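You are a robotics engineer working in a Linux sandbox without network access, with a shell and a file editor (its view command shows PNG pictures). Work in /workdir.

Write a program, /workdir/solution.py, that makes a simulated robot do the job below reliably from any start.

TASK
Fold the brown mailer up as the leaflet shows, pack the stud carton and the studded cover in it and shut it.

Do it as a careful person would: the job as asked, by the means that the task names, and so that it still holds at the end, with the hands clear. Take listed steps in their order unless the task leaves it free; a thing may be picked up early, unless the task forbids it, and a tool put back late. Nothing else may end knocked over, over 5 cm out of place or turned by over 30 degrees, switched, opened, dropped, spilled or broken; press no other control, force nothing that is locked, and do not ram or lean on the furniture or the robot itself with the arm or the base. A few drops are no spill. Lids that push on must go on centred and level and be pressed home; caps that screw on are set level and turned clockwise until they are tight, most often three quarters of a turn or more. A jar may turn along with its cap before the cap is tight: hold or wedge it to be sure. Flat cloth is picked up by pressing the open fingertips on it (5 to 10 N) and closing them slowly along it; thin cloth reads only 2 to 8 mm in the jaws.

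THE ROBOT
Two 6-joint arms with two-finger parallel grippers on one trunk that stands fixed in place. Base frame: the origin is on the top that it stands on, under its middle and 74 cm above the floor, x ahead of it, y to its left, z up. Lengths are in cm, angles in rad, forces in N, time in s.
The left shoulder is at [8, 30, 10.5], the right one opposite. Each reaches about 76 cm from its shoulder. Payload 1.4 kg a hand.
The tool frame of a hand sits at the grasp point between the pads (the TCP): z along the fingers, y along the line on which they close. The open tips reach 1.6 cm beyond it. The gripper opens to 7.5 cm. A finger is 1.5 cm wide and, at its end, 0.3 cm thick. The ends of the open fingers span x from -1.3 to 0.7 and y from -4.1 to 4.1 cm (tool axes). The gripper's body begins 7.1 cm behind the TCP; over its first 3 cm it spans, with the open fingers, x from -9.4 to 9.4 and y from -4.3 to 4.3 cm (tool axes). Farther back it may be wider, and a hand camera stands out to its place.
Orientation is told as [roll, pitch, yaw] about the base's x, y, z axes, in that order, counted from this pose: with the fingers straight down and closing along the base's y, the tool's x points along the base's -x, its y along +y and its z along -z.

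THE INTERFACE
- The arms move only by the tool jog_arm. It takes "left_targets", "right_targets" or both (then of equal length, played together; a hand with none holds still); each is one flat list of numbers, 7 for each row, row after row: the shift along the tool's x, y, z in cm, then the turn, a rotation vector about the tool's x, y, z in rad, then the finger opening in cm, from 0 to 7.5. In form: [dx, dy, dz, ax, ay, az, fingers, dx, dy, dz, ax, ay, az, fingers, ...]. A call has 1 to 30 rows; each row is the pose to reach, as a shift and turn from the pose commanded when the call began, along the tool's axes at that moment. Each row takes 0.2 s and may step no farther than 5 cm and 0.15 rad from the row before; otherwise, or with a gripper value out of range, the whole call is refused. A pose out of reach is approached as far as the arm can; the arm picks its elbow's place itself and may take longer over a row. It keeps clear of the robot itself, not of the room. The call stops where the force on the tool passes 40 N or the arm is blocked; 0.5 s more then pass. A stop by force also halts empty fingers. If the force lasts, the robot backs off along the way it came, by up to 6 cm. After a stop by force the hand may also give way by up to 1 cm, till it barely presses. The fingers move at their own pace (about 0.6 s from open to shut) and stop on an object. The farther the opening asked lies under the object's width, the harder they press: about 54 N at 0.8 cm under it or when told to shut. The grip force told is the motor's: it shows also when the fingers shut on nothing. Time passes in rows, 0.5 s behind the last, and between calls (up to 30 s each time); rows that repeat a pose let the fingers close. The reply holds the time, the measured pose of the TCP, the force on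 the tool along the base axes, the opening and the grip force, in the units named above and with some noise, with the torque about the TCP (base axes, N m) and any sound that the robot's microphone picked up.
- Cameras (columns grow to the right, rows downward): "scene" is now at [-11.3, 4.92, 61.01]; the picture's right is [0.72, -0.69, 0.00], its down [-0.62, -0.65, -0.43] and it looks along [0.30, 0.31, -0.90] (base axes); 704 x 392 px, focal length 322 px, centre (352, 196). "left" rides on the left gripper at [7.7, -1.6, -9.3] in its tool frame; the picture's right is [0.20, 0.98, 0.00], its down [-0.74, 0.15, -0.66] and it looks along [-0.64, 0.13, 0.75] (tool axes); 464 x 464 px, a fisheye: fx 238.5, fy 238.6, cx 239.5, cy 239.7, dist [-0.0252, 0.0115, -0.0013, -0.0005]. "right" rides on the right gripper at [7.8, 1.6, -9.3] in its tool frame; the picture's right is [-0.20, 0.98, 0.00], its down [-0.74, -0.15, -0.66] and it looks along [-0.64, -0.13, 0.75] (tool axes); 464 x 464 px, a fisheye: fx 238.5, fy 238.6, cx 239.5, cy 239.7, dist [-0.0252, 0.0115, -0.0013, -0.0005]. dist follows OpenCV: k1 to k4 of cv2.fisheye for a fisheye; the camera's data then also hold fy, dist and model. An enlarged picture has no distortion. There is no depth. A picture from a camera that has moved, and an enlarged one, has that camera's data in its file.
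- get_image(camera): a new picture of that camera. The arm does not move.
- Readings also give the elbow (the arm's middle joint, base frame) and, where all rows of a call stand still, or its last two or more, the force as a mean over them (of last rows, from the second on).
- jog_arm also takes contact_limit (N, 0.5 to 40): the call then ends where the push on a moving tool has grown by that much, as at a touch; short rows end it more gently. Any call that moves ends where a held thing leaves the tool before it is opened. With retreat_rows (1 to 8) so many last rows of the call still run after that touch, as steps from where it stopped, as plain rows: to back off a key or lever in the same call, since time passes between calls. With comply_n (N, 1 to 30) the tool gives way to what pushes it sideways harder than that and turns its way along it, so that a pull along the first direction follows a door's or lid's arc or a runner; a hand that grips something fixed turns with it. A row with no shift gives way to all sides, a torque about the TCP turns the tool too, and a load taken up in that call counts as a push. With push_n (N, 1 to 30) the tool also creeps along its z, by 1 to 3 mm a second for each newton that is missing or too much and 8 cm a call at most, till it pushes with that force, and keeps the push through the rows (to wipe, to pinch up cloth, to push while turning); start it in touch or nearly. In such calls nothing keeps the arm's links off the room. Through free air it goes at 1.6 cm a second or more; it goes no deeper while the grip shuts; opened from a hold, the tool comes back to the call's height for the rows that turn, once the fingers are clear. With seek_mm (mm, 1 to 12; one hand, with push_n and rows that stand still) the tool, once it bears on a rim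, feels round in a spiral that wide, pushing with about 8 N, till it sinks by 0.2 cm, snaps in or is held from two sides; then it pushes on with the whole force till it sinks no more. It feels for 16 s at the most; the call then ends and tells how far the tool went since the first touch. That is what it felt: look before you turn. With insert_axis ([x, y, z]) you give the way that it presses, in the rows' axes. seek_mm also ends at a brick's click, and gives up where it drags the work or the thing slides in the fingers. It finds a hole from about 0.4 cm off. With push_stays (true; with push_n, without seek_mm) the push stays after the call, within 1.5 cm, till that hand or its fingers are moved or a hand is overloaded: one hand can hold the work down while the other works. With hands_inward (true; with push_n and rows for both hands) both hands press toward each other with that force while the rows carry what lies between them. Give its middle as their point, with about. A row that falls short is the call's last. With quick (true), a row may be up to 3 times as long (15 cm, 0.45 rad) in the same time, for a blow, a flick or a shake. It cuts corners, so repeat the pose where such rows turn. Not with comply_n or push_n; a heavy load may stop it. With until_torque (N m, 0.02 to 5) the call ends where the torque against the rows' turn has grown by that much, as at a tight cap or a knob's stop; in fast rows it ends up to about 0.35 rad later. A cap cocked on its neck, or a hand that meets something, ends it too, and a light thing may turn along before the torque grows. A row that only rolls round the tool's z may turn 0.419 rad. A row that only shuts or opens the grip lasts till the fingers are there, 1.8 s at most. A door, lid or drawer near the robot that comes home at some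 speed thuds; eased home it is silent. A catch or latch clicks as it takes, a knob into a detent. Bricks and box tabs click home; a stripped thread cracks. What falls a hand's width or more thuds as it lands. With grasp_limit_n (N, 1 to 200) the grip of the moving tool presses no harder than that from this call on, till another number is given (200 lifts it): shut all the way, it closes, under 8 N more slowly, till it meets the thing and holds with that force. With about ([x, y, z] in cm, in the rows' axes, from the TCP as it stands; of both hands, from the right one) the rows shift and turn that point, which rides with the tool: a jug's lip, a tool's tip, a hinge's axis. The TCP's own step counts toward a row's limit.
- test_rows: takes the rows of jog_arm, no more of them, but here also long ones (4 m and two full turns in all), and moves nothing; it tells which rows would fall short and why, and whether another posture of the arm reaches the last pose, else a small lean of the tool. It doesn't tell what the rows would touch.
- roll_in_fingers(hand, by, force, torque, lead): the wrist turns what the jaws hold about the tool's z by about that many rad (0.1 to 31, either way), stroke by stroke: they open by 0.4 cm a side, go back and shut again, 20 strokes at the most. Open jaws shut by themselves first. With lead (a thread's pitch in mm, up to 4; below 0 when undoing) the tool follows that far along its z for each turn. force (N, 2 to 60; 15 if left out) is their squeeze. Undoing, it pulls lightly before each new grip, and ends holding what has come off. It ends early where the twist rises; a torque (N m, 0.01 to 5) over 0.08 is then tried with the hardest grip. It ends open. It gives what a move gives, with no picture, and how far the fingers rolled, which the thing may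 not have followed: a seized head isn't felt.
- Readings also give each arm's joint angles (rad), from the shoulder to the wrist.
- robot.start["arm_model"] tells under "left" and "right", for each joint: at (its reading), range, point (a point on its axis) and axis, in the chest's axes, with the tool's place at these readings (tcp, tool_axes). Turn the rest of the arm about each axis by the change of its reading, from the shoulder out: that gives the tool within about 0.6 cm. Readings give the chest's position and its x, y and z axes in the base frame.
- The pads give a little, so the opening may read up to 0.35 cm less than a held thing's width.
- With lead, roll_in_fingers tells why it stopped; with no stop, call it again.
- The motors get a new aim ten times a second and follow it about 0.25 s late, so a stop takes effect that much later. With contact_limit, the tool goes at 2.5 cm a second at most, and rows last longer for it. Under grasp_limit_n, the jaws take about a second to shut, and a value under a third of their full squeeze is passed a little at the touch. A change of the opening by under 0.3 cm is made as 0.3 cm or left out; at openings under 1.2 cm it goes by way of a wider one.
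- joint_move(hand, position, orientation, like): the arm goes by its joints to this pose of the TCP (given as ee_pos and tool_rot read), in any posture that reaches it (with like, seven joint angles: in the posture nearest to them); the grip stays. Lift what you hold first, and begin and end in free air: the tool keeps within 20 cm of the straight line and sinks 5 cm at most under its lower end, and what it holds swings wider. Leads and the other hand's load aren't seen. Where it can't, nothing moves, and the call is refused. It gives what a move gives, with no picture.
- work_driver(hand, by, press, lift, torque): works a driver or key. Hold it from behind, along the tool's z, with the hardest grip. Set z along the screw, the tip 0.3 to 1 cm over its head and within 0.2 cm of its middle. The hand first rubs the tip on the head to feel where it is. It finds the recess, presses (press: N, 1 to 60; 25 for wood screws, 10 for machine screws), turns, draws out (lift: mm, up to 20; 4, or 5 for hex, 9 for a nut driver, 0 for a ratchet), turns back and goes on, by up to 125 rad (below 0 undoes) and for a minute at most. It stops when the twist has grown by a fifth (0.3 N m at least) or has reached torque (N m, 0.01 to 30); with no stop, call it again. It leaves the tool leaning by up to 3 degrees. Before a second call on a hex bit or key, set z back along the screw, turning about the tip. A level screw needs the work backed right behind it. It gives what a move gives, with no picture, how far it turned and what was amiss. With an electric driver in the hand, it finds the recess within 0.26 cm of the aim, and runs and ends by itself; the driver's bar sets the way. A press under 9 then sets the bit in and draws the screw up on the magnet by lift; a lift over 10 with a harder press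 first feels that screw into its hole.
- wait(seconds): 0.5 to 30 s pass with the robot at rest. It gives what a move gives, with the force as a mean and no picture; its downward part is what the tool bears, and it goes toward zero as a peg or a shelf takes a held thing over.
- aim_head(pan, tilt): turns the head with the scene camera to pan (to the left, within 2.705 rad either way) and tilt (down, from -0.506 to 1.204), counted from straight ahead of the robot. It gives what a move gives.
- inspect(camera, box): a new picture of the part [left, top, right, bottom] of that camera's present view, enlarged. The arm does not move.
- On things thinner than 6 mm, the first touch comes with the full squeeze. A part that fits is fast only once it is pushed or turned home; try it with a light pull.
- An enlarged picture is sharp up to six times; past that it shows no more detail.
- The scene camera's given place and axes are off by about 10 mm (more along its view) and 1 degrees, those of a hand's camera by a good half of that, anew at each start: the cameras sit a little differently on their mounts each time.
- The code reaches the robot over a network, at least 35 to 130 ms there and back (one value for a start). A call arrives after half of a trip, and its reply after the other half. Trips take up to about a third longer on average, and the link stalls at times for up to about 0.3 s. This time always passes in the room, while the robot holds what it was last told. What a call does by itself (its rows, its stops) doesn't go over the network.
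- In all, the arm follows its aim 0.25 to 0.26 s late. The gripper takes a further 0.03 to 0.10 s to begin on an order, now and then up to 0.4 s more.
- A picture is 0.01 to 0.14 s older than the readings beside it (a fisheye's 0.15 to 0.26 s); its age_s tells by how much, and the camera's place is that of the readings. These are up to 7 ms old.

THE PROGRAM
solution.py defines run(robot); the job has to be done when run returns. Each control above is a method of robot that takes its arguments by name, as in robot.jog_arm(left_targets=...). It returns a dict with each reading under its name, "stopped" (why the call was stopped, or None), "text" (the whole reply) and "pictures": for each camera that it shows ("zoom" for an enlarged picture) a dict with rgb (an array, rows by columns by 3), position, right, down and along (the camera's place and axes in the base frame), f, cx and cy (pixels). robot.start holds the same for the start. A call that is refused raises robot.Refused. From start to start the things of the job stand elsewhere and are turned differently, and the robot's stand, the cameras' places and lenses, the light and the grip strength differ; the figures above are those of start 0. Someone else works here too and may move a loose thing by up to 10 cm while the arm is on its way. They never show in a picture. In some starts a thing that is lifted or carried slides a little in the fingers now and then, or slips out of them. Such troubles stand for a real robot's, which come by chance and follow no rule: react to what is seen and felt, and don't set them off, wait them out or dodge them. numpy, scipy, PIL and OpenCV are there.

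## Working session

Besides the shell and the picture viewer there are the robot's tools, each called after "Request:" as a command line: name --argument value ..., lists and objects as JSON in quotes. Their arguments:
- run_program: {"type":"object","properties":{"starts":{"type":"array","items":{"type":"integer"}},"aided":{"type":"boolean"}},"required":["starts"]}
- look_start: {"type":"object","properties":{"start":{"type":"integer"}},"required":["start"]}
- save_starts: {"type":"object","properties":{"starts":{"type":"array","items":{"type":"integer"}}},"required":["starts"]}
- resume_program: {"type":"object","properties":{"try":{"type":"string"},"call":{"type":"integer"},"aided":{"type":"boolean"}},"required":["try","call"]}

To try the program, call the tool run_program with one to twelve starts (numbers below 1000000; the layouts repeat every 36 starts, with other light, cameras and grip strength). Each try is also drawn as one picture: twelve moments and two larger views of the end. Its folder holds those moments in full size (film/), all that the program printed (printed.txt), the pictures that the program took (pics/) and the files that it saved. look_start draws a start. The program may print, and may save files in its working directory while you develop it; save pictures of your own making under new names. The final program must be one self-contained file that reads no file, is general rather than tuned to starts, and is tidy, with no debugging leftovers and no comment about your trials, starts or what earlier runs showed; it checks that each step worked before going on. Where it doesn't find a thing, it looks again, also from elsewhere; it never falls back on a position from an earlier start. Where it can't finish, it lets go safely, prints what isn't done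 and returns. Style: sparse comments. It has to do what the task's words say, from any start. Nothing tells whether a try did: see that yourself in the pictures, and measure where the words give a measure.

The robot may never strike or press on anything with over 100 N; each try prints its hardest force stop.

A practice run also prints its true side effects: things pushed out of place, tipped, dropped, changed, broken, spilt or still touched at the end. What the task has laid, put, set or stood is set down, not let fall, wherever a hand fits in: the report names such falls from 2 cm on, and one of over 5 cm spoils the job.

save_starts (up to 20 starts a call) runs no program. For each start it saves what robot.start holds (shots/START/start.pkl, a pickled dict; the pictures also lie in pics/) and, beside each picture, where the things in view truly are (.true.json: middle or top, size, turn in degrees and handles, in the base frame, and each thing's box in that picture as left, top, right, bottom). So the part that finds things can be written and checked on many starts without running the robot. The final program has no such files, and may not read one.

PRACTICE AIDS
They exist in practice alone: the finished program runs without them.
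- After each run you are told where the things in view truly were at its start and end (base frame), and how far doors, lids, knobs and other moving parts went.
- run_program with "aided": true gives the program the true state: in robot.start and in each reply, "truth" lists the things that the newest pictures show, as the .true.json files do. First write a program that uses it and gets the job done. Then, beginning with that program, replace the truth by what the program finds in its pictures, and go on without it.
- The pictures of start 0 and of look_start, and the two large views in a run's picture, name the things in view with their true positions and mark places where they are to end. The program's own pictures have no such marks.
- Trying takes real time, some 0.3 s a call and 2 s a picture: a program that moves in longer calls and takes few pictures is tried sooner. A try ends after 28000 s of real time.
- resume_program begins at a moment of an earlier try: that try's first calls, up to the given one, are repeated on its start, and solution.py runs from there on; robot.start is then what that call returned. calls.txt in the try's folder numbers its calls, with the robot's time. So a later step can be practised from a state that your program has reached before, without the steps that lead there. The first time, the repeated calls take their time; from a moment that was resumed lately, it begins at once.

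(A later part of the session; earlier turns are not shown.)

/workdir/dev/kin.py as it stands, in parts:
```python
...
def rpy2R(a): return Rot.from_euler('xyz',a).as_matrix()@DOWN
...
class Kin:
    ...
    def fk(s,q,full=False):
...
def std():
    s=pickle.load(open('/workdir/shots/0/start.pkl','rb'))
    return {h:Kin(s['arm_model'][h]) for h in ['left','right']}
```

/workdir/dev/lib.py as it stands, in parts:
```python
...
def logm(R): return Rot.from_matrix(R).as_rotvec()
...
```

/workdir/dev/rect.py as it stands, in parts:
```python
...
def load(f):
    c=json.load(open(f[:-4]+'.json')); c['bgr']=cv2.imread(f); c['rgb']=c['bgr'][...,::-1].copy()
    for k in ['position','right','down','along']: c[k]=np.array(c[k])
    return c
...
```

View /workdir/viz/a.png

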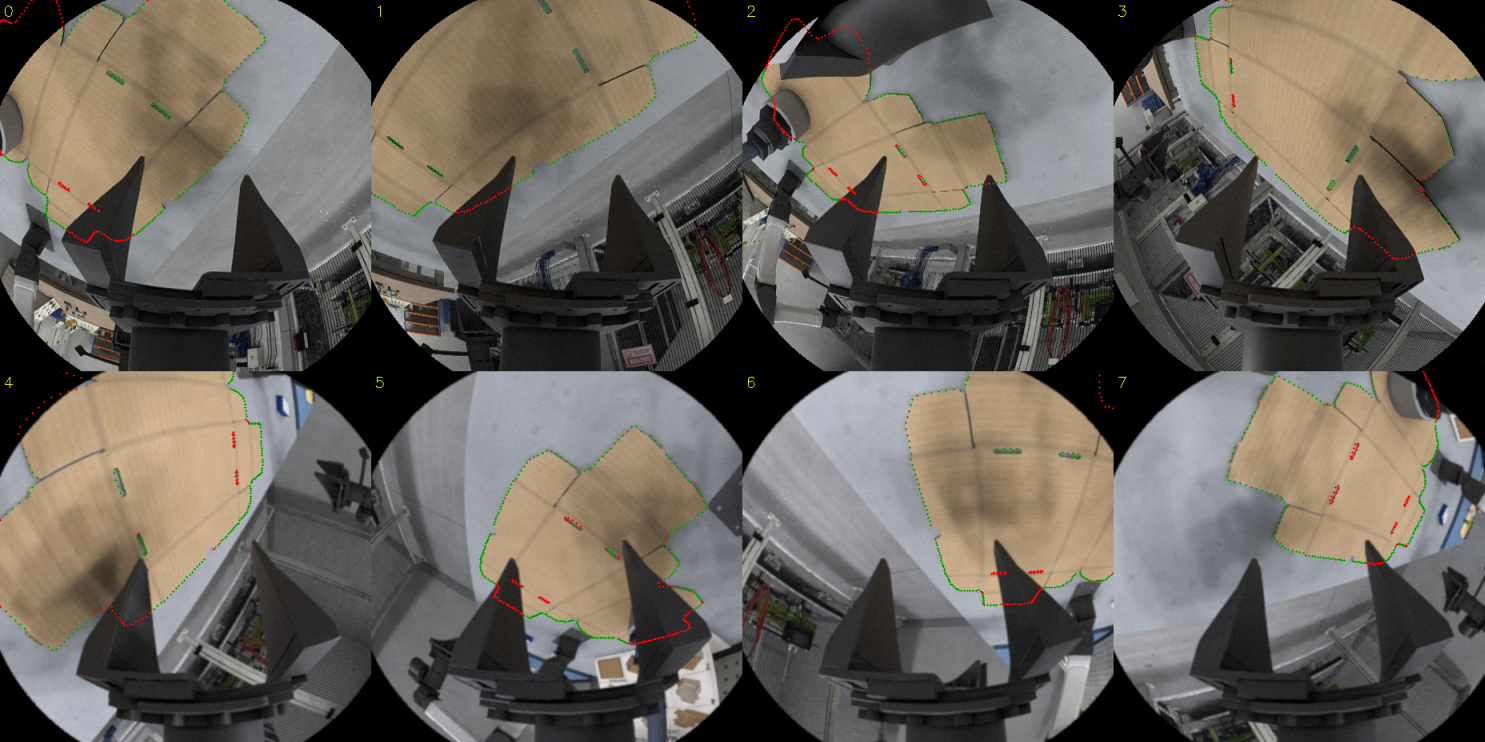

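```bash
cd /workdir; ls; ls dev runs; cat dev/kin.py dev/lib.py
```

```text
dev
pics
runs
shots
solution.py
start0
viz
dev:
__pycache__
cal1.pkl
cal1.py
kin.py
last.sh
lib.py
mont.py
rect.py
short.py
vis.py

runs:
002_start0
004_start1
005_start5
006_start5
007_start5
008_start5
009_start0
010_start0
011_start0
012_start0
013_start0
014_start0
015_start0
016_start0
016_start13
016_start25
016_start49
import numpy as np, pickle
from scipy.spatial.transform import Rotation as Rot
DOWN=np.diag([-1.,1,-1])
def rv(v): return Rot.from_rotvec(v).as_matrix()
def rpy2R(a): return Rot.from_euler('xyz',a).as_matrix()@DOWN
def R2rpy(R): return Rot.from_matrix(R@DOWN).as_euler('xyz')
def axrot(a,t):
    K=np.array([[0,-a[2],a[1]],[a[2],0,-a[0]],[-a[1],a[0],0]])
    return np.eye(3)+np.sin(t)*K+(1-np.cos(t))*K@K
class Kin:
    def __init__(s,m,chest=(0,0,10.51)):
        I=[0,1,3,4,5,6]
        s.at=np.array(m['at'])[I]; s.rng=np.array(m['range'])[I]
        s.pt=np.array(m['point'])[I]+chest; ax=np.array(m['axis'])[I]; s.ax=ax/np.linalg.norm(ax,axis=1)[:,None]
        s.tcp=np.array(m['tcp'])+chest; s.R=Rot.from_matrix(np.array(m['tool_axes']).T).as_matrix()
    def fk(s,q,full=False):
        R=np.eye(3);t=np.zeros(3);P=[];A=[]
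        for i in range(6):
            P.append(R@s.pt[i]+t);A.append(R@s.ax[i])
            Ri=axrot(s.ax[i],q[i]-s.at[i])
            t=t+R@(s.pt[i]-Ri@s.pt[i]);R=R@Ri
        p=R@s.tcp+t
        if full: return p,R@s.R,np.array(P),np.array(A)
        return p,R@s.R
    def ik(s,p,R,q=None,n=60):
        q=(s.at if q is None else q).copy()
        for _ in range(n):
            pp,RR,P,A=s.fk(q,True)
            e=np.r_[p-pp,20*Rot.from_matrix(R@RR.T).as_rotvec()]
            if np.linalg.norm(e)<0.01: break
            J=np.vstack([np.cross(A,pp-P).T,20*A.T])
            d=J.T@np.linalg.solve(J@J.T+2*np.eye(6),e)
            d*=min(1,0.4/np.abs(d).max())
            q=np.clip(q+d,s.rng[:,0],s.rng[:,1])
        return q,np.linalg.norm(e)
def std():
    s=pickle.load(open('/workdir/shots/0/start.pkl','rb'))
    return {h:Kin(s['arm_model'][h]) for h in ['left','right']}
import numpy as np, json, os, pickle
from kin import *
from scipy.spatial.transform import Slerp
np.set_printoptions(precision=2,suppress=True,linewidth=200)
H=('left','right')
def logm(R): return Rot.from_matrix(R).as_rotvec()
def Rz(d): return rv([0,0,np.radians(d)])
def Ry(d): return rv([0,np.radians(d),0])
def Rx(d): return rv([np.radians(d),0,0])
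SH={'front wall':'FW','back wall':'BW','left front ear':'rFE','right front ear':'lFE','left back ear':'rBE','right back ear':'lBE','left outer wall':'rOW','right outer wall':'lOW','left wall top':'rWT','right wall top':'lWT','left inner wall':'rIW','right inner wall':'lIW','lid':'LID','left lid wing':'rWG','right lid wing':'lWG'}
class Bot:
    def __init__(s,robot,state=None):
        s.r=robot; s.last=robot.start; s.T={}; s.n=0
        s.K=std()
        s.cmd={h:s.meas(h) for h in H}; s.op={h:7.5 for h in H}
        s.hist={}
        if state:
            st=pickle.load(open(f'/workdir/runs/{state[0]}/hist.pkl','rb'))
            s.hist={k:v for k,v in st.items() if k<=state[1]}
            s.n=state[1]; s.cmd,s.op,s.T=pickle.loads(st[state[1]])
        s.note(robot.start,0)
    def note(s,r,inc=1):
        s.n+=inc
        if 'left_ee_pos' in r: s.last=r
        for t in r.get('truth') or []:
            n=t['name'].replace('brown mailer ','')
            s.T[SH.get(n,n)]=t
        s.hist[s.n]=pickle.dumps((s.cmd,s.op,s.T)); pickle.dump(s.hist,open('hist.pkl','wb'))
        return r
    def call(s,name,**k):
        try: r=getattr(s.r,name)(**k)
        except s.r.Refused: s.n+=1; raise
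        return s.note(r)
    def meas(s,h): return np.array(s.last[h+'_ee_pos']),rpy2R(s.last[h+'_tool_rot'])
    def q(s,h): return np.array(s.last[h+'_joint angles'])[[0,1,3,4,5,6]]
    def show(s,tag=''):
        m=s.T.get('brown mailer',{})
        print(f'[{s.n}] {tag} box',m.get('centre'),m.get('yaw'),m.get('tilt'),' '.join(f"{k}={t['now']:.0f}" for k,t in s.T.items() if 'now' in t and abs(t['now'])>=1.5))
    def rep(s,h):
        p,R=s.meas(h);c,C=s.cmd[h]
        print(f'   [{s.n}] {h[0]} p',p,'dp',p-c,'dR',np.degrees(logm(R@C.T)).round(1),'F',s.last[h+'_ft_force'],'op',s.last[h+'_opening'],*[l for l in s.last['text'].split('\n') if not l.startswith(('left_','right_','time','chest','head','left joints','right joints'))])
    def go(s,left=None,right=None,v=2.5,w=0.12,hold=0,**kw):
        way={h:([x] if isinstance(x,tuple) else x) for h,x in (('left',left),('right',right)) if x is not None}
        N=max(len(x) for x in way.values())
        cur={h:(*s.cmd[h],s.op[h]) for h in way}; path={h:[] for h in way}
        for i in range(N):
            nx={}
            for h in way:
                t=tuple(way[h][min(i,len(way[h])-1)])+(None,None)
                nx[h]=tuple(cur[h][j] if t[j] is None else (np.array(t[j],float) if j<2 else t[j]) for j in range(3))
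            n=max(1,int(np.ceil(max(max(np.linalg.norm(nx[h][0]-cur[h][0])/v,np.linalg.norm(logm(cur[h][1].T@nx[h][1]))/w) for h in way)-1e-6)))
            for h in way:
                a,b=cur[h],nx[h]; d=logm(a[1].T@b[1])
                for k in range(1,n+1):
                    f=k/n; path[h].append((a[0]+f*(b[0]-a[0]),a[1]@rv(f*d),a[2]+f*(b[2]-a[2])))
            cur=nx
        for h in way: path[h]+=[path[h][-1]]*hold
        L=len(next(iter(path.values())))
        for i in range(0,L,30):
            a={}
            for h in way:
                p0,R0=s.cmd[h]
                a[h+'_targets']=[round(float(x),5) for p,R,o in path[h][i:i+30] for x in (*(R0.T@(p-p0)),*logm(R0.T@R),o)]
            for h in way:
                p,R,o=path[h][i:i+30][-1]; s.cmd[h]=(p,R); s.op[h]=o
            r=s.call('jog_arm',**a,**kw)
            if r['stopped']:
                print('   STOP',r['stopped'])
                for h in way: s.cmd[h]=s.meas(h)
                s.note(r,0); break
        return r
    def pic(s,c='scene'): return s.call('get_image',camera=c)['pictures'][c]
    def zoom(s,box,c='scene'): return s.call('inspect',camera=c,box=[int(b) for b in box])['pictures']['zoom']
    def head(s,p,t): return s.call('aim_head',pan=p,tilt=t)
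    def zat(s,P,half=12,c='scene'):
        from rect import proj
        cam=s.cam
        q=proj(cam,np.array(P,float)); k=cam['f']/((np.array(P)-cam['position'])@cam['along'])*half
        return s.zoom([max(0,q[0]-k*1.79),max(0,q[1]-k),min(704,q[0]+k*1.79),min(392,q[1]+k)])
    def look(s,p=0,t=1.1):
        s.head(p,t); s.cam=s.pic(); return s.cam
def tool(z,x):
    z=np.array(z,float);z/=np.linalg.norm(z);x=np.array(x,float);x-=z*(x@z);x/=np.linalg.norm(x)
    return np.c_[x,np.cross(z,x),z]
def boxpose(b):
    m=b.T['brown mailer'];c=np.array(m['centre']);c[2]=0
    return c,m['yaw']-90
def at(P,R,pt=(0,0,1.6),op=None):
    return (np.array(P,float)-R@np.array(pt,float),R,op)
import sys
def quiet(): sys.stdout=open('log.txt','w',buffering=1)
```

```bash
cd /workdir; cat dev/rect.py dev/vis.py dev/cal1.py dev/last.sh dev/mont.py; cat solution.py
```

```text
import json, cv2, numpy as np, glob
def load(f):
    c=json.load(open(f[:-4]+'.json')); c['bgr']=cv2.imread(f); c['rgb']=c['bgr'][...,::-1].copy()
    for k in ['position','right','down','along']: c[k]=np.array(c[k])
    return c
def proj(c,P):
    d=np.asarray(P,float)-c['position']
    x,y,z=d@c['right'],d@c['down'],d@c['along']
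    if c.get('model')=='fisheye':
        r=np.hypot(x,y); th=np.arctan2(r,z); k=c['dist']
        td=th*(1+k[0]*th**2+k[1]*th**4+k[2]*th**6+k[3]*th**8)
        s=td/np.maximum(r,1e-9)
        return np.stack([c['cx']+c['f']*x*s,c['cy']+c['fy']*y*s],-1)
    z=np.maximum(z,1e-3)
    return np.stack([c['cx']+c['f']*x/z,c['cy']+c['f']*y/z],-1)
def rect(cams,o,u,v,W,H,res):
    a,b=np.meshgrid(np.arange(int(W/res))*res,np.arange(int(H/res))*res)
    P=np.array(o)+a[...,None]*np.array(u)+b[...,None]*np.array(v)
    out=np.zeros(a.shape+(3,),np.uint8)
    for c in cams:
        q=(proj(c,P)-0.5).astype(np.float32)
        im=cv2.remap(c['bgr'],q[...,0],q[...,1],cv2.INTER_LINEAR)
        h,w=c['bgr'].shape[:2]
        m=(q[...,0]>0)&(q[...,0]<w-1)&(q[...,1]>0)&(q[...,1]<h-1)
        out[m]=im[m]
    return out
import numpy as np, cv2
from scipy.optimize import least_squares
from lib import *
from rect import proj
HALF=[(-12.28,1.05),(-12.28,10.52),(-12.05,10.52),(-11.8,13.74),(-10.46,16.24),(-6.88,16.24),(-6.48,15.85),None,
 (-6.24,16.3),(-6.24,16.94),(-5.9,16.94),(-5.67,23.5),(-4.5,23.5),None,(-4.3,23.8),(-2.3,23.8),None,(-2.0,23.5),(2.0,23.5),None,(2.3,23.8),(4.3,23.8),None,(4.5,23.5),(5.67,23.5),(5.9,16.94),(6.24,16.94),(6.24,16.3),None,
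 (6.48,15.85),(6.88,16.24),(10.46,16.24),(11.8,13.74),(12.0,11.2),None,(12.75,10.67),(13.35,11.8),(14.25,12.7),(15.9,13.85),(17.65,14.85),(21.8,14.85),(23.62,9.7),(24.26,9.7),None,(24.5,9.22),(27.5,9.22),(28.6,8.93),(29.4,8.12),(29.7,7.0),(29.7,0),None,
 (-2.05,10.42),(-4.5,10.42),(-4.5,9.95),(-2.05,9.95),(-2.05,10.42),None,(4.5,10.42),(2.05,10.42),(2.05,9.95),(4.5,9.95),(4.5,10.42)]
def outline(step=0.6):
    P=[];N=[];slot=[]
    for k,(a,b) in enumerate(zip(HALF,HALF[1:])):
        if a is None or b is None: continue
        a=np.array(a);b=np.array(b);L=np.linalg.norm(b-a);n=int(round(L/step))
        d=(b-a)/L;sl=abs(a[1]-10.2)<0.3 and abs(a[0])<5
        for i in range(n):
            p=a+(b-a)*(i+.5)/n;nn=np.array([-d[1],d[0]])
            for s in(1,-1): P.append([p[0],s*p[1],0.3]);N.append([nn[0],s*nn[1],0]);slot.append(sl)
    return np.array(P),np.array(N),np.array(slot)
OP,ON,OS=outline()
def brown(rgb):
    f=rgb.astype(np.float32)+4
    lr=np.log(f[...,0]/f[...,2]);lum=f.mean(2)
    g=(lum>70)&(lum<245)&(np.abs(lr)<0.25)
    m=np.median(lr[g]) if g.sum()>500 else 0
    return lr-m,lum
def samp(im,q): return cv2.remap(im,(q[...,0]-.5).astype(np.float32),(q[...,1]-.5).astype(np.float32),cv2.INTER_LINEAR,borderValue=0)
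def edges(cam,P,N,rad):
    if 'br' not in cam: cam['br'],cam['lum']=brown(cam['rgb'])
    if 'soft' not in cam: cam['soft']=(np.clip(cam['br']/0.4,0,1)*np.clip((cam['lum']-40)/60,0,1)).astype(np.float32)
    q=proj(cam,P);t=proj(cam,P+0.05*np.cross(N,[0,0,1]))-q;t/=np.linalg.norm(t,axis=1)[:,None]+1e-9
    n=np.c_[t[:,1],-t[:,0]];n*=np.sign(((proj(cam,P+0.05*N)-q)*n).sum(1))[:,None]
    s=np.arange(-rad-3,rad+3.01,0.5);Q=q[:,None]+s[None,:,None]*n[:,None]
    v=samp(cam['soft'],Q);l=samp(cam['lum'],Q)
    k=np.array([1,1,1,1,0,-1,-1,-1,-1],np.float32)[None]/4
    g=cv2.filter2D(v,-1,k)[:,6:-6];out=l[:,12:]
    sc=g*(out>65)*(1-0.3*np.abs(s[6:-6])/rad)
    i=sc.argmax(1);r=np.arange(len(i));ok=(sc[r,i]>0.45)&(i>0)&(i<g.shape[1]-1)
    i=np.clip(i,1,g.shape[1]-2);a,b,c=g[r,i-1],g[r,i],g[r,i+1]
    d=s[6:-6][i]+0.5*np.clip(0.5*(a-c)/np.minimum(a-2*b+c,-1e-6),-1,1)
    return q+d[:,None]*n,n,ok
def moved(cam,x):
    R=rv(x[3:]);c=dict(cam);c['position']=cam['position']+x[:3]
    for k in['right','down','along']: c[k]=R@cam[k]
    return c
def fitcam(cam,pose,rads=(30,20,10,5,3,3)):
    B=Rz(pose[2]);P=OP@B.T+[pose[0],pose[1],0];N=ON@B.T;x=np.zeros(6)
    edges(cam,P,N,3)
    for rad in rads:
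        e,n,ok=edges(moved(cam,x),P,N,rad)
        if rad>6: ok&=~OS
        f=lambda x:np.r_[((proj(moved(cam,x),P[ok])-e[ok])*n[ok]).sum(1),x[:3]*rad/5,x[3:]*rad]
        x=least_squares(f,x,loss='cauchy',f_scale=max(0.5,rad/6)).x
    return x,ok.sum(),np.median(np.abs(f(x))),(P,e,ok)
def truepose(T):
    c=np.array(T['brown mailer']['centre']);v=np.array(T['lIW']['pivot'])-T['rIW']['pivot']
    return np.array([c[0],c[1],np.degrees(np.arctan2(v[1],v[0]))+90])
import sys; sys.path.insert(0,'dev')
from vis import *
from mont import mont
ims=[];out={}
for st in [0,13,25,49]:
    D,T,am=pickle.load(open(f'runs/016_start{st}/cal.pkl','rb'));pose=truepose(T);print(st,pose);out[st]=[]
    for h,c,r,cmd in D:
        x,n,res,(P,e,ok)=fitcam(c,pose)
        if h!='scene':
            p=np.array(r[h+'_ee_pos']);R=rpy2R(r[h+'_tool_rot']);tip=p+R@[0,0,1.5]
            dt=c['position']+x[:3]+rv(x[3:])@(tip-c['position'])-tip
            out[st].append((h,{k:c[k] for k in ['position','right','down','along']},r,x,n,res))
            if st==0: print(h[0],n,'%.2f'%res,'tip',tip.round(0),'dtip',dt,'rot',np.degrees(x[3:]).round(1),'intool',np.degrees(R.T@x[3:]).round(1))
        else: print(h,n,'%.2f'%res,x[:3],np.degrees(x[3:]))
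        im=c['rgb'][...,::-1].copy()
        for q,o in zip(proj(moved(c,x),P),ok): cv2.circle(im,tuple(int(v) for v in q),1,(0,160,0) if o else (0,0,255),-1)
        if st==0 and h!='scene': ims.append(im)
    out[st]=(out[st],am)
pickle.dump(out,open('dev/cal1.pkl','wb'))
mont(ims[::4],'viz/a.png',4,0.8)
cd /workdir; d=$(ls -d runs/* | sort -V | tail -1); echo $d; cat $d/log.txt; python3 dev/mont.py viz/a.png ${1:-3} ${2:-0.6} $(ls $d/pics/*.png | grep -v /000_)
import sys, cv2, numpy as np
def mont(files, out, cols=3, scale=1.0, labels=None):
    ims=[cv2.imread(f) if isinstance(f,str) else f for f in files]
    h=max(i.shape[0] for i in ims); w=max(i.shape[1] for i in ims)
    rows=(len(ims)+cols-1)//cols
    M=np.zeros((rows*h,cols*w,3),np.uint8)
    for k,i in enumerate(ims):
        r,c=divmod(k,cols)
        M[r*h:r*h+i.shape[0],c*w:c*w+i.shape[1]]=i
        l=labels[k] if labels else (files[k].split('/')[-1] if isinstance(files[k],str) else str(k))
        cv2.putText(M,str(l),(c*w+4,r*h+int(16/scale)),0,0.5/scale,(0,255,255),max(1,int(1/scale)))
    if scale!=1: M=cv2.resize(M,None,fx=scale,fy=scale,interpolation=cv2.INTER_AREA)
    cv2.imwrite(out,M)
if __name__=='__main__':
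    mont(sys.argv[4:],sys.argv[1],int(sys.argv[2]),float(sys.argv[3]))
import sys; sys.path.insert(0,'/workdir/dev')
from lib import *
def run(robot):
    quiet()
    b=Bot(robot)
    b.go(left=([34,38,13],Rz(0)@DOWN),right=([34,-38,13],DOWN),v=4)
    b.look(0,1.1)
    D=[('scene',b.cam,None,None),('scene',b.zat([20,0,0],22),None,None)]
    rng=np.random.default_rng(1)
    for h,sg in (('left',1),('right',-1)):
        n=0
        while n<16:
            p=np.array([rng.uniform(14,34),sg*rng.uniform(0,24),rng.uniform(6,13)])
            R=Rx(-sg*rng.uniform(0,60))@Ry(rng.uniform(-25,15))@Rz(-sg*rng.uniform(-10,150))@DOWN
            q,e=b.K[h].ik(p,R)
            pts=np.array([[9.4,0,-9],[-9.4,4,-4],[-9.4,-4,-4],[0,4,1.6],[0,-4,1.6]])@R.T+p
            cam=p+R@[7.7,0,-9.3];al=R@[-0.64,0,0.75];hit=cam-al*cam[2]/al[2]
            if e>0.05 or pts[:,2].min()<3 or np.hypot(hit[0]-20,hit[1])>17 or np.abs(q[5])>1.9 or np.hypot(*cam[:2])<12: continue
            n+=1
            p0,R0=b.cmd[h]
            r=b.go(**{h:[((p+p0)/2+[0,0,3],R0@rv(logm(R0.T@R)/2)),(p,R)]},v=4,w=0.14,hold=2);b.rep(h)
            c=b.pic(h)
            D.append((h,c,{k:v for k,v in b.last.items() if k.startswith(h)},b.cmd[h]))
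        b.go(**{h:[(p+[0,0,4],R),([34,sg*38,13],DOWN)]},v=4,w=0.14)
    b.show()
    pickle.dump((D,b.T,robot.start['arm_model']),open('cal.pkl','wb'))
```

View /workdir/start0/pics/000_scene.png

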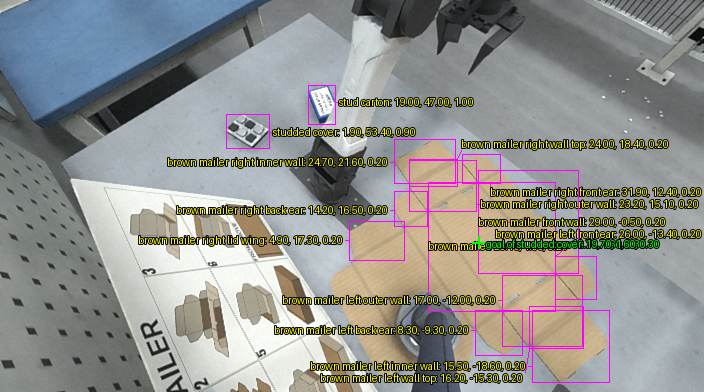

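```bash
cd /workdir; cat > dev/cal2.py <<'E'
import sys; sys.path.insert(0,'dev')
from lib import *
from scipy.optimize import least_squares
D=pickle.load(open('dev/cal1.pkl','rb'))
for st,(L,am) in D.items():
  for h in H:
    K=Kin(am[h]); S=[]
    for hh,c,r,x,n,res in L:
        if hh!=h or res>0.35 or n<100: continue
        q=np.array(r[h+'_joint angles'])[[0,1,3,4,5,6]]
        p=np.array(r[h+'_ee_pos']);R=rpy2R(r[h+'_tool_rot'])
        pp,RR,P,A=K.fk(q,True)
        g=np.array([0,0,-1.])
        coms=[(1,(P[1]+P[2])/2,1.2),(2,(P[2]+P[3])/2,0.9),(3,P[4],0.45),(4,p+R@[-4.4,0,-17],0.4),(5,p+R@[-3,0,-9],0.8)]
        tau=np.array([sum(m*9.8*A[j]@np.cross(cm-P[j],g)/100 for k,cm,m in coms if k>=j) for j in range(6)])
        S.append((q,p,R,P,A,np.array(c['position']),x,tau,pp-p,logm(RR@R.T)))
    def pred(w,s,mode):
        q,p,R,P,A,c,x,tau=s[:8]
        dq=w[:6].copy()
        if mode>0: dq+=w[12:18]*tau
        if mode>1: dq+=w[18:24]*np.tanh(tau/0.05)
        rot=A.T@dq
        return np.cross(A,c-P).T@dq+R@w[6:9],rot+R@w[9:12],np.cross(A,p-P).T@dq,rot
    print(st,h,len(S),'fk-read',np.abs([s[8] for s in S]).max(0),np.degrees(np.abs([s[9] for s in S]).max(0)))
    for mode in range(3):
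        def f(w):
            o=[]
            for s in S:
                a,b,_,_=pred(w,s,mode); o+=[(a-s[6][:3])/0.1,(b-s[6][3:])/0.004]
            return np.r_[np.concatenate(o),w[:6]/0.04,w[6:9]/0.4,w[9:12]/0.01,w[12:18]/0.02,w[18:]/0.02]
        w=least_squares(f,np.zeros(24),loss='soft_l1').x;e=f(w)[:-24].reshape(-1,6)
        print('  m',mode,'rms pos %.2f rot %.2f'%(np.sqrt((e[:,:3]**2).sum(1).mean())*.1,np.degrees(np.sqrt((e[:,3:]**2).sum(1).mean())*.004)),'dq',np.degrees(w[:6]).round(1),'cam',w[6:9],np.degrees(w[9:12]).round(1),'flex',np.degrees(w[12:18]).round(2) if mode else '',np.degrees(w[18:]).round(2) if mode>1 else '')
    T=np.array([pred(w,s,2)[2] for s in S]);print('   tip err mean',T.mean(0),'sd',T.std(0),'rot',np.degrees(np.mean([np.linalg.norm(pred(w,s,2)[3]) for s in S])).round(1))
E
python3 dev/cal2.py
```

```text
0 left 16 fk-read [0.06 0.06 0.05] [0.1  0.16 0.13]
  m 0 rms pos 0.14 rot 0.56 dq [ 0.3 -0.   0.8 -0.3  1.7  1.9] cam [-0.06 -0.24 -0.6 ] [0.2 0.1 0. ] flex  
  m 1 rms pos 0.13 rot 0.52 dq [ 0.3 -0.4 -1.8 -0.1  1.7  1.8] cam [-0.08 -0.24 -0.46] [0.2 0.1 0. ] flex [-0.    0.05  0.42  0.18 -0.15  0.5 ] 
  m 2 rms pos 0.13 rot 0.51 dq [ 0.3 -0.3 -1.5 -0.1  1.7  1.8] cam [-0.07 -0.24 -0.44] [0.2 0.  0. ] flex [-0.    0.05  0.42  0.17 -0.11  0.03] [ 0.   -0.08 -0.33  0.01 -0.03  0.17]
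   tip err mean [ 0.03  0.42 -0.24] sd [0.13 0.11 0.16] rot 2.3
0 right 16 fk-read [0.04 0.03 0.04] [0.12 0.1  0.15]
  m 0 rms pos 0.33 rot 0.30 dq [-0.9  1.1 -1.3  2.4  0.8 -3.9] cam [ 0.04 -0.45  1.28] [0.  0.4 0. ] flex  
  m 1 rms pos 0.26 rot 0.29 dq [-1.   1.7 -7.7  2.9  0.7 -4. ] cam [ 0.08 -0.38  1.2 ] [-0.   0.4  0. ] flex [-0.   -0.08  1.1  -0.97  0.06  0.76] 
  m 2 rms pos 0.26 rot 0.27 dq [-0.9  1.5 -7.1  2.9  0.7 -3.9] cam [ 0.1  -0.38  1.17] [-0.   0.4  0. ] flex [ 0.   -0.1   1.1  -1.21  0.25 -0.05] [-0.    0.33 -0.62  0.14 -0.07  0.14]
   tip err mean [ 0.42 -0.62 -0.12] sd [0.15 0.16 0.31] rot 3.5
13 left 16 fk-read [0.05 0.06 0.05] [0.16 0.13 0.11]
  m 0 rms pos 0.58 rot 0.52 dq [-2.1  1.3 -0.5  2.8 -1.4  1.8] cam [ 0.34  0.08 -0.17] [ 0.5 -0.1 -0.1] flex  
  m 1 rms pos 0.52 rot 0.55 dq [-2.4  2.1 -5.   2.8 -1.5  1.6] cam [ 0.3  -0.06 -0.31] [ 0.5 -0.1 -0.1] flex [ 0.   -0.1   0.81 -0.65 -0.49 -0.2 ] 
  m 2 rms pos 0.51 rot 0.56 dq [-2.4  1.7 -4.5  2.7 -1.6  1.6] cam [ 0.3  -0.06 -0.33] [ 0.5 -0.1 -0.1] flex [-0.   -0.1   0.82 -0.71  0.11 -0.03] [ 0.    0.36 -0.57  0.08 -0.14 -0.07]
   tip err mean [-0.03  0.98 -0.71] sd [0.38 0.34 0.37] rot 5.4
13 right 16 fk-read [0.05 0.06 0.04] [0.15 0.08 0.1 ]
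  m 0 rms pos 0.19 rot 0.36 dq [-2.   0.2  1.   0.1 -3.2 -0.9] cam [ 0.05  0.06 -0.03] [ 0.7  0.5 -0.1] flex  
  m 1 rms pos 0.18 rot 0.33 dq [-2.   0.1 -0.5  0.1 -3.2 -0.9] cam [0.04 0.07 0.  ] [ 0.7  0.5 -0.1] flex [-0.    0.01  0.26  0.19  0.15  0.91] 
  m 2 rms pos 0.18 rot 0.32 dq [-2.   0.2 -0.3  0.1 -3.2 -0.9] cam [ 0.06  0.06 -0.  ] [ 0.7  0.5 -0.1] flex [-0.   -0.01  0.22 -0.05 -0.33 -0.06] [ 0.    0.06 -0.08  0.19  0.09  0.18]
   tip err mean [-0.28 -0.34 -0.48] sd [0.14 0.17 0.36] rot 3.0
25 left 16 fk-read [0.03 0.05 0.04] [0.1  0.1  0.13]
  m 0 rms pos 0.34 rot 0.52 dq [ 0.7 -1.2  1.7 -2.   0.1  1.8] cam [ 0.45 -0.34 -0.67] [-0.2  0.3 -0.1] flex  
  m 1 rms pos 0.30 rot 0.52 dq [ 0.8 -2.2  2.9 -1.9  0.2  1.9] cam [ 0.48 -0.27 -0.45] [-0.2  0.3 -0.1] flex [ 0.    0.13 -0.24  0.73  0.15  0.5 ] 
  m 2 rms pos 0.30 rot 0.52 dq [ 0.9 -1.8  2.4 -2.   0.2  1.9] cam [ 0.49 -0.27 -0.43] [-0.2  0.3 -0.1] flex [-0.    0.13 -0.24  0.63 -0.25  0.08] [ 0.   -0.37  0.45  0.21  0.11  0.12]
   tip err mean [-0.4  -0.12 -0.01] sd [0.11 0.16 0.1 ] rot 1.8
25 right 15 fk-read [0.05 0.05 0.04] [0.06 0.14 0.1 ]
  m 0 rms pos 0.14 rot 0.38 dq [-0.2  0.4 -0.   0.9  0.9  1.9] cam [-0.62 -0.02  0.15] [-0.   0.   0.1] flex  
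  m 1 rms pos 0.12 rot 0.32 dq [-0.2  0.1 -3.5  1.2  0.9  1.9] cam [-0.64 -0.01  0.23] [ 0.  -0.   0.1] flex [-0.    0.06  0.58 -0.09 -0.19  1.27] 
  m 2 rms pos 0.12 rot 0.30 dq [-0.1  0.3 -3.   1.1  0.9  2. ] cam [-0.61 -0.02  0.21] [ 0.  -0.1  0.1] flex [-0.    0.03  0.56 -0.43 -0.17  0.09] [-0.    0.07 -0.5   0.27 -0.03  0.18]
   tip err mean [-0.05 -0.35 -0.17] sd [0.1  0.17 0.11] rot 2.8
49 left 16 fk-read [0.06 0.07 0.05] [0.13 0.22 0.07]
  m 0 rms pos 0.55 rot 0.53 dq [-2.2  1.2 -0.3  2.8 -1.3  2. ] cam [ 0.46 -0.06 -0.16] [-0.6  0.7 -0. ] flex  
  m 1 rms pos 0.50 rot 0.56 dq [-2.4  1.9 -4.4  2.7 -1.4  1.9] cam [ 0.42 -0.19 -0.28] [-0.6  0.7  0. ] flex [-0.   -0.1   0.73 -0.51 -0.69 -0.23] 
  m 2 rms pos 0.49 rot 0.57 dq [-2.4  1.6 -3.8  2.5 -1.5  1.9] cam [ 0.41 -0.2  -0.31] [-0.6  0.7  0. ] flex [ 0.   -0.1   0.74 -0.58 -0.08 -0.04] [-0.    0.34 -0.54  0.1  -0.13 -0.08]
   tip err mean [-0.06  1.07 -0.76] sd [0.41 0.36 0.37] rot 5.7
49 right 16 fk-read [0.03 0.03 0.07] [0.08 0.15 0.14]
  m 0 rms pos 0.17 rot 0.35 dq [-1.8  0.2  0.6  0.5 -3.1 -0.3] cam [ 0.32  0.85 -0.23] [ 0.  -0.1 -0.2] flex  
  m 1 rms pos 0.17 rot 0.31 dq [-1.9  0.  -0.8  0.4 -3.1 -0.3] cam [ 0.3   0.86 -0.18] [-0.  -0.1 -0.2] flex [0.   0.04 0.23 0.37 0.26 0.88] 
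  m 2 rms pos 0.17 rot 0.29 dq [-1.8  0.1 -0.5  0.4 -3.1 -0.3] cam [ 0.32  0.85 -0.17] [ 0.  -0.2 -0.2] flex [ 0.    0.02  0.19  0.19 -0.25 -0.03] [-0.    0.03 -0.12  0.14  0.1   0.17]
   tip err mean [-0.32 -0.29 -0.27] sd [0.14 0.17 0.37] rot 3.1
```

```bash
cd /workdir; cat > dev/cal2.py <<'E'
import sys; sys.path.insert(0,'dev')
from lib import *
from scipy.optimize import least_squares
D=pickle.load(open('dev/cal1.pkl','rb'))
def skew(a): return np.array([[0,-a[2],a[1]],[a[2],0,-a[0]],[-a[1],a[0],0]])
for st,(L,am) in D.items():
  if st==49: continue
  for h in H:
    K=Kin(am[h]); S=[]
    for hh,c,r,x,n,res in L:
        if hh!=h or res>0.35 or n<100: continue
        q=np.array(r[h+'_joint angles'])[[0,1,3,4,5,6]]
        p=np.array(r[h+'_ee_pos']);R=rpy2R(r[h+'_tool_rot']);c=np.array(c['position'])
        pp,RR,P,A=K.fk(q,True)
        g=np.array([0,0,-1.])
        coms=[(1,(P[1]+P[2])/2,1.2),(2,(P[2]+P[3])/2,0.9),(3,P[4],0.45),(4,p+R@[-4.4,0,-17],0.4),(5,p+R@[-3,0,-9],0.8)]
        tau=np.array([sum(m*9.8*A[j]@np.cross(cm-P[j],g)/100 for k,cm,m in coms if k>=j) for j in range(6)])
        J=np.vstack([np.cross(A,c-P).T,A.T]);Z=np.zeros((3,3));I=np.eye(3)
        B=dict(dq=(J,.04),camp=(np.vstack([R,Z]),.5),camr=(np.vstack([Z,R]),.01),flex=(J*tau,.02),bp=(np.vstack([I,Z]),1),br=(np.vstack([-skew(c-P[0]),I]),.02),
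          gain=(J*(q-K.at),.03),tr=(np.vstack([-skew(c-p)@R,R]),.04),back=(J*np.tanh(tau/.05),.02),sin=(J*np.sin(q),.02),cos=(J*np.cos(q),.02))
        S.append((B,x))
    print(st,h)
    W=np.array([10,10,10,250,250,250.])
    for keys in (['dq','camp','camr'],['dq','camp','camr','bp'],['dq','camp','camr','gain'],['dq','camp','camr','bp','br'],['dq','camp','camr','bp','tr'],['dq','camp','camr','bp','gain'],['dq','camp','camr','bp','flex'],['dq','camp','camr','bp','sin','cos'],['dq','camp','camr','bp','flex','gain','br','tr']):
        M=np.vstack([np.hstack([B[k][0]*B[k][1] for k in keys])*W[:,None] for B,x in S]);y=np.concatenate([x*W for B,x in S])
        w=np.linalg.solve(M.T@M+np.eye(M.shape[1]),M.T@y);e=((M@w-y).reshape(-1,6))/W
        o='';i=0
        for k in keys:
            n=S[0][0][k][0].shape[1];v=w[i:i+n]*S[0][0][k][1];i+=n
            if k not in('camr',) and (len(keys)==4 or k==keys[-1]): o+=f' {k}{(v if k in("camp","bp") else np.degrees(v)).round(1)}'
        print('  pos %.2f rot %.2f'%(np.sqrt((e[:,:3]**2).sum(1).mean()),np.degrees(np.sqrt((e[:,3:]**2).sum(1).mean()))),keys[3:],o)
E
python3 dev/cal2.py
```

```text
0 left
  pos 0.14 rot 0.55 [] 
  pos 0.14 rot 0.52 ['bp']  dq[ 0.  -0.   1.  -0.5  1.6  1.6] camp[-0.1 -0.3 -0.7] bp[-0.1 -0.1 -0. ]
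  pos 0.15 rot 0.46 ['gain']  dq[ 0.1  0.   0.5 -0.4  1.8  1.7] camp[-0.  -0.3 -0.5] gain[ 0.2  0.2  0.1 -0.8  0.3 -0.2]
  pos 0.09 rot 0.19 ['bp', 'br']  br[ 0.4 -1.3 -0. ]
  pos 0.14 rot 0.53 ['bp', 'tr']  tr[ 0.2  0.2 -0.3]
  pos 0.15 rot 0.45 ['bp', 'gain']  gain[ 0.2  0.  -0.1 -0.9  0.3 -0.2]
  pos 0.14 rot 0.48 ['bp', 'flex']  flex[ 0.   0.   0.5  0.1 -0.4  0.7]
  pos 0.14 rot 0.37 ['bp', 'sin', 'cos']  cos[-0.6  1.5 -0.3  0.6 -0.3  0.4]
  pos 0.08 rot 0.17 ['bp', 'flex', 'gain', 'br', 'tr']  tr[ 0.2  0.1 -0.8]
0 right
  pos 0.32 rot 0.30 [] 
  pos 0.11 rot 0.29 ['bp']  dq[-0.3 -0.3  0.6  1.9  1.  -3.3] camp[ 0.1 -0.3  0.6] bp[ 0.9  0.6 -0.2]
  pos 0.25 rot 0.36 ['gain']  dq[-0.3  1.1 -2.2  2.8  0.7 -3.9] camp[ 0.1 -0.4  1.2] gain[-0.9 -0.6  0.9  1.1  0.   0. ]
  pos 0.08 rot 0.21 ['bp', 'br']  br[-0.4 -0.6 -0. ]
  pos 0.11 rot 0.29 ['bp', 'tr']  tr[-0.1  0.2 -1.4]
  pos 0.10 rot 0.25 ['bp', 'gain']  gain[-0.3 -0.2 -0.3 -0.3  0.1 -0.1]
  pos 0.10 rot 0.25 ['bp', 'flex']  flex[ 0.   0.   0.3  0.1 -0.   1.3]
  pos 0.10 rot 0.25 ['bp', 'sin', 'cos']  cos[ 0.2  0.1 -0.   0.9 -0.1 -0.1]
  pos 0.07 rot 0.15 ['bp', 'flex', 'gain', 'br', 'tr']  tr[-0.1  0.1 -1.2]
13 left
  pos 0.53 rot 0.61 [] 
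  pos 0.13 rot 0.36 ['bp']  dq[-0.5  0.   1.6  2.1 -0.8  3.3] camp[ 0.2 -0.2 -0.4] bp[1.3 0.1 0.2]
  pos 0.44 rot 0.71 ['gain']  dq[-0.6  1.2 -0.1  2.  -1.5  1.3] camp[ 0.2 -0.2 -0.5] gain[-1.  -0.9  0.3  0.2 -0.5  0.1]
  pos 0.10 rot 0.22 ['bp', 'br']  br[ 0.5 -0.6  0.1]
  pos 0.13 rot 0.36 ['bp', 'tr']  tr[ 0.5 -0.3 -1.4]
  pos 0.13 rot 0.32 ['bp', 'gain']  gain[-0.1  0.1 -0.1 -0.6 -0.2 -0.1]
  pos 0.11 rot 0.33 ['bp', 'flex']  flex[ 0.   0.   0.5 -0.   0.3  0.5]
  pos 0.12 rot 0.26 ['bp', 'sin', 'cos']  cos[-0.2  1.  -0.3  0.8  0.1  0.4]
  pos 0.09 rot 0.20 ['bp', 'flex', 'gain', 'br', 'tr']  tr[ 0.5 -0.4 -1.6]
13 right
  pos 0.19 rot 0.36 [] 
  pos 0.13 rot 0.36 ['bp']  dq[-1.2 -0.   0.4  0.9 -2.9 -0.3] camp[0.  0.1 0.1] bp[ 0.2 -0.2 -0.2]
  pos 0.18 rot 0.33 ['gain']  dq[-1.6 -0.1  1.5 -0.  -3.1 -0.9] camp[ 0.   0.  -0.1] gain[-0.5 -0.6 -0.4 -0.2 -0.  -0.1]
  pos 0.08 rot 0.23 ['bp', 'br']  br[-0.7 -0.6 -0.2]
  pos 0.13 rot 0.36 ['bp', 'tr']  tr[ 0.5  0.3 -0.2]
  pos 0.12 rot 0.33 ['bp', 'gain']  gain[-0.3 -0.2 -0.4 -0.5  0.  -0.1]
  pos 0.12 rot 0.31 ['bp', 'flex']  flex[0.  0.1 0.3 0.2 0.1 1.5]
  pos 0.12 rot 0.30 ['bp', 'sin', 'cos']  cos[ 0.1  0.4  0.1  1.2 -0.   0. ]
  pos 0.07 rot 0.18 ['bp', 'flex', 'gain', 'br', 'tr']  tr[0.5 0.2 0.2]
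25 left
  pos 0.32 rot 0.55 [] 
  pos 0.13 rot 0.34 ['bp']  dq[-0.3 -0.3  0.9 -2.1 -0.2  0.8] camp[ 0.6 -0.2 -0.6] bp[-0.8  0.   0.1]
  pos 0.27 rot 0.53 ['gain']  dq[ 0.4 -1.1  1.6 -1.8  0.3  1.7] camp[ 0.5 -0.3 -0.4] gain[ 0.6  0.6 -0.4 -1.1  0.2 -0.3]
  pos 0.10 rot 0.18 ['bp', 'br']  br[ 0.3 -0.7  0.1]
  pos 0.13 rot 0.34 ['bp', 'tr']  tr[-0.2  0.4 -0.4]
  pos 0.12 rot 0.31 ['bp', 'gain']  gain[ 0.   0.1 -0.1 -0.6  0.  -0.1]
  pos 0.12 rot 0.32 ['bp', 'flex']  flex[0.  0.  0.3 0.1 0.  0.3]
  pos 0.12 rot 0.26 ['bp', 'sin', 'cos']  cos[-0.2  0.9 -0.3  0.1  0.   0.3]
  pos 0.09 rot 0.17 ['bp', 'flex', 'gain', 'br', 'tr']  tr[-0.2  0.3 -0.5]
25 right
  pos 0.14 rot 0.38 [] 
  pos 0.13 rot 0.34 ['bp']  dq[-0.5  0.1  0.5  0.7  0.7  1.7] camp[-0.6  0.  -0.1] bp[ 0.1  0.3 -0.1]
  pos 0.13 rot 0.36 ['gain']  dq[ 0.   0.5 -0.4  1.   0.9  1.9] camp[-0.6  0.   0.2] gain[-0.3  0.1  0.3 -0.1  0.2 -0.1]
  pos 0.07 rot 0.20 ['bp', 'br']  br[-0.6 -0.9 -0.1]
  pos 0.13 rot 0.34 ['bp', 'tr']  tr[0.1 0.2 0.8]
  pos 0.12 rot 0.30 ['bp', 'gain']  gain[-0.3 -0.1 -0.4 -0.6  0.2 -0.1]
  pos 0.11 rot 0.29 ['bp', 'flex']  flex[ 0.   0.1  0.4  0.2 -0.3  1.1]
  pos 0.12 rot 0.28 ['bp', 'sin', 'cos']  cos[ 0.3  0.4 -0.1  1.2 -0.1  0.1]
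  pos 0.05 rot 0.14 ['bp', 'flex', 'gain', 'br', 'tr']  tr[0.  0.  1.1]
```

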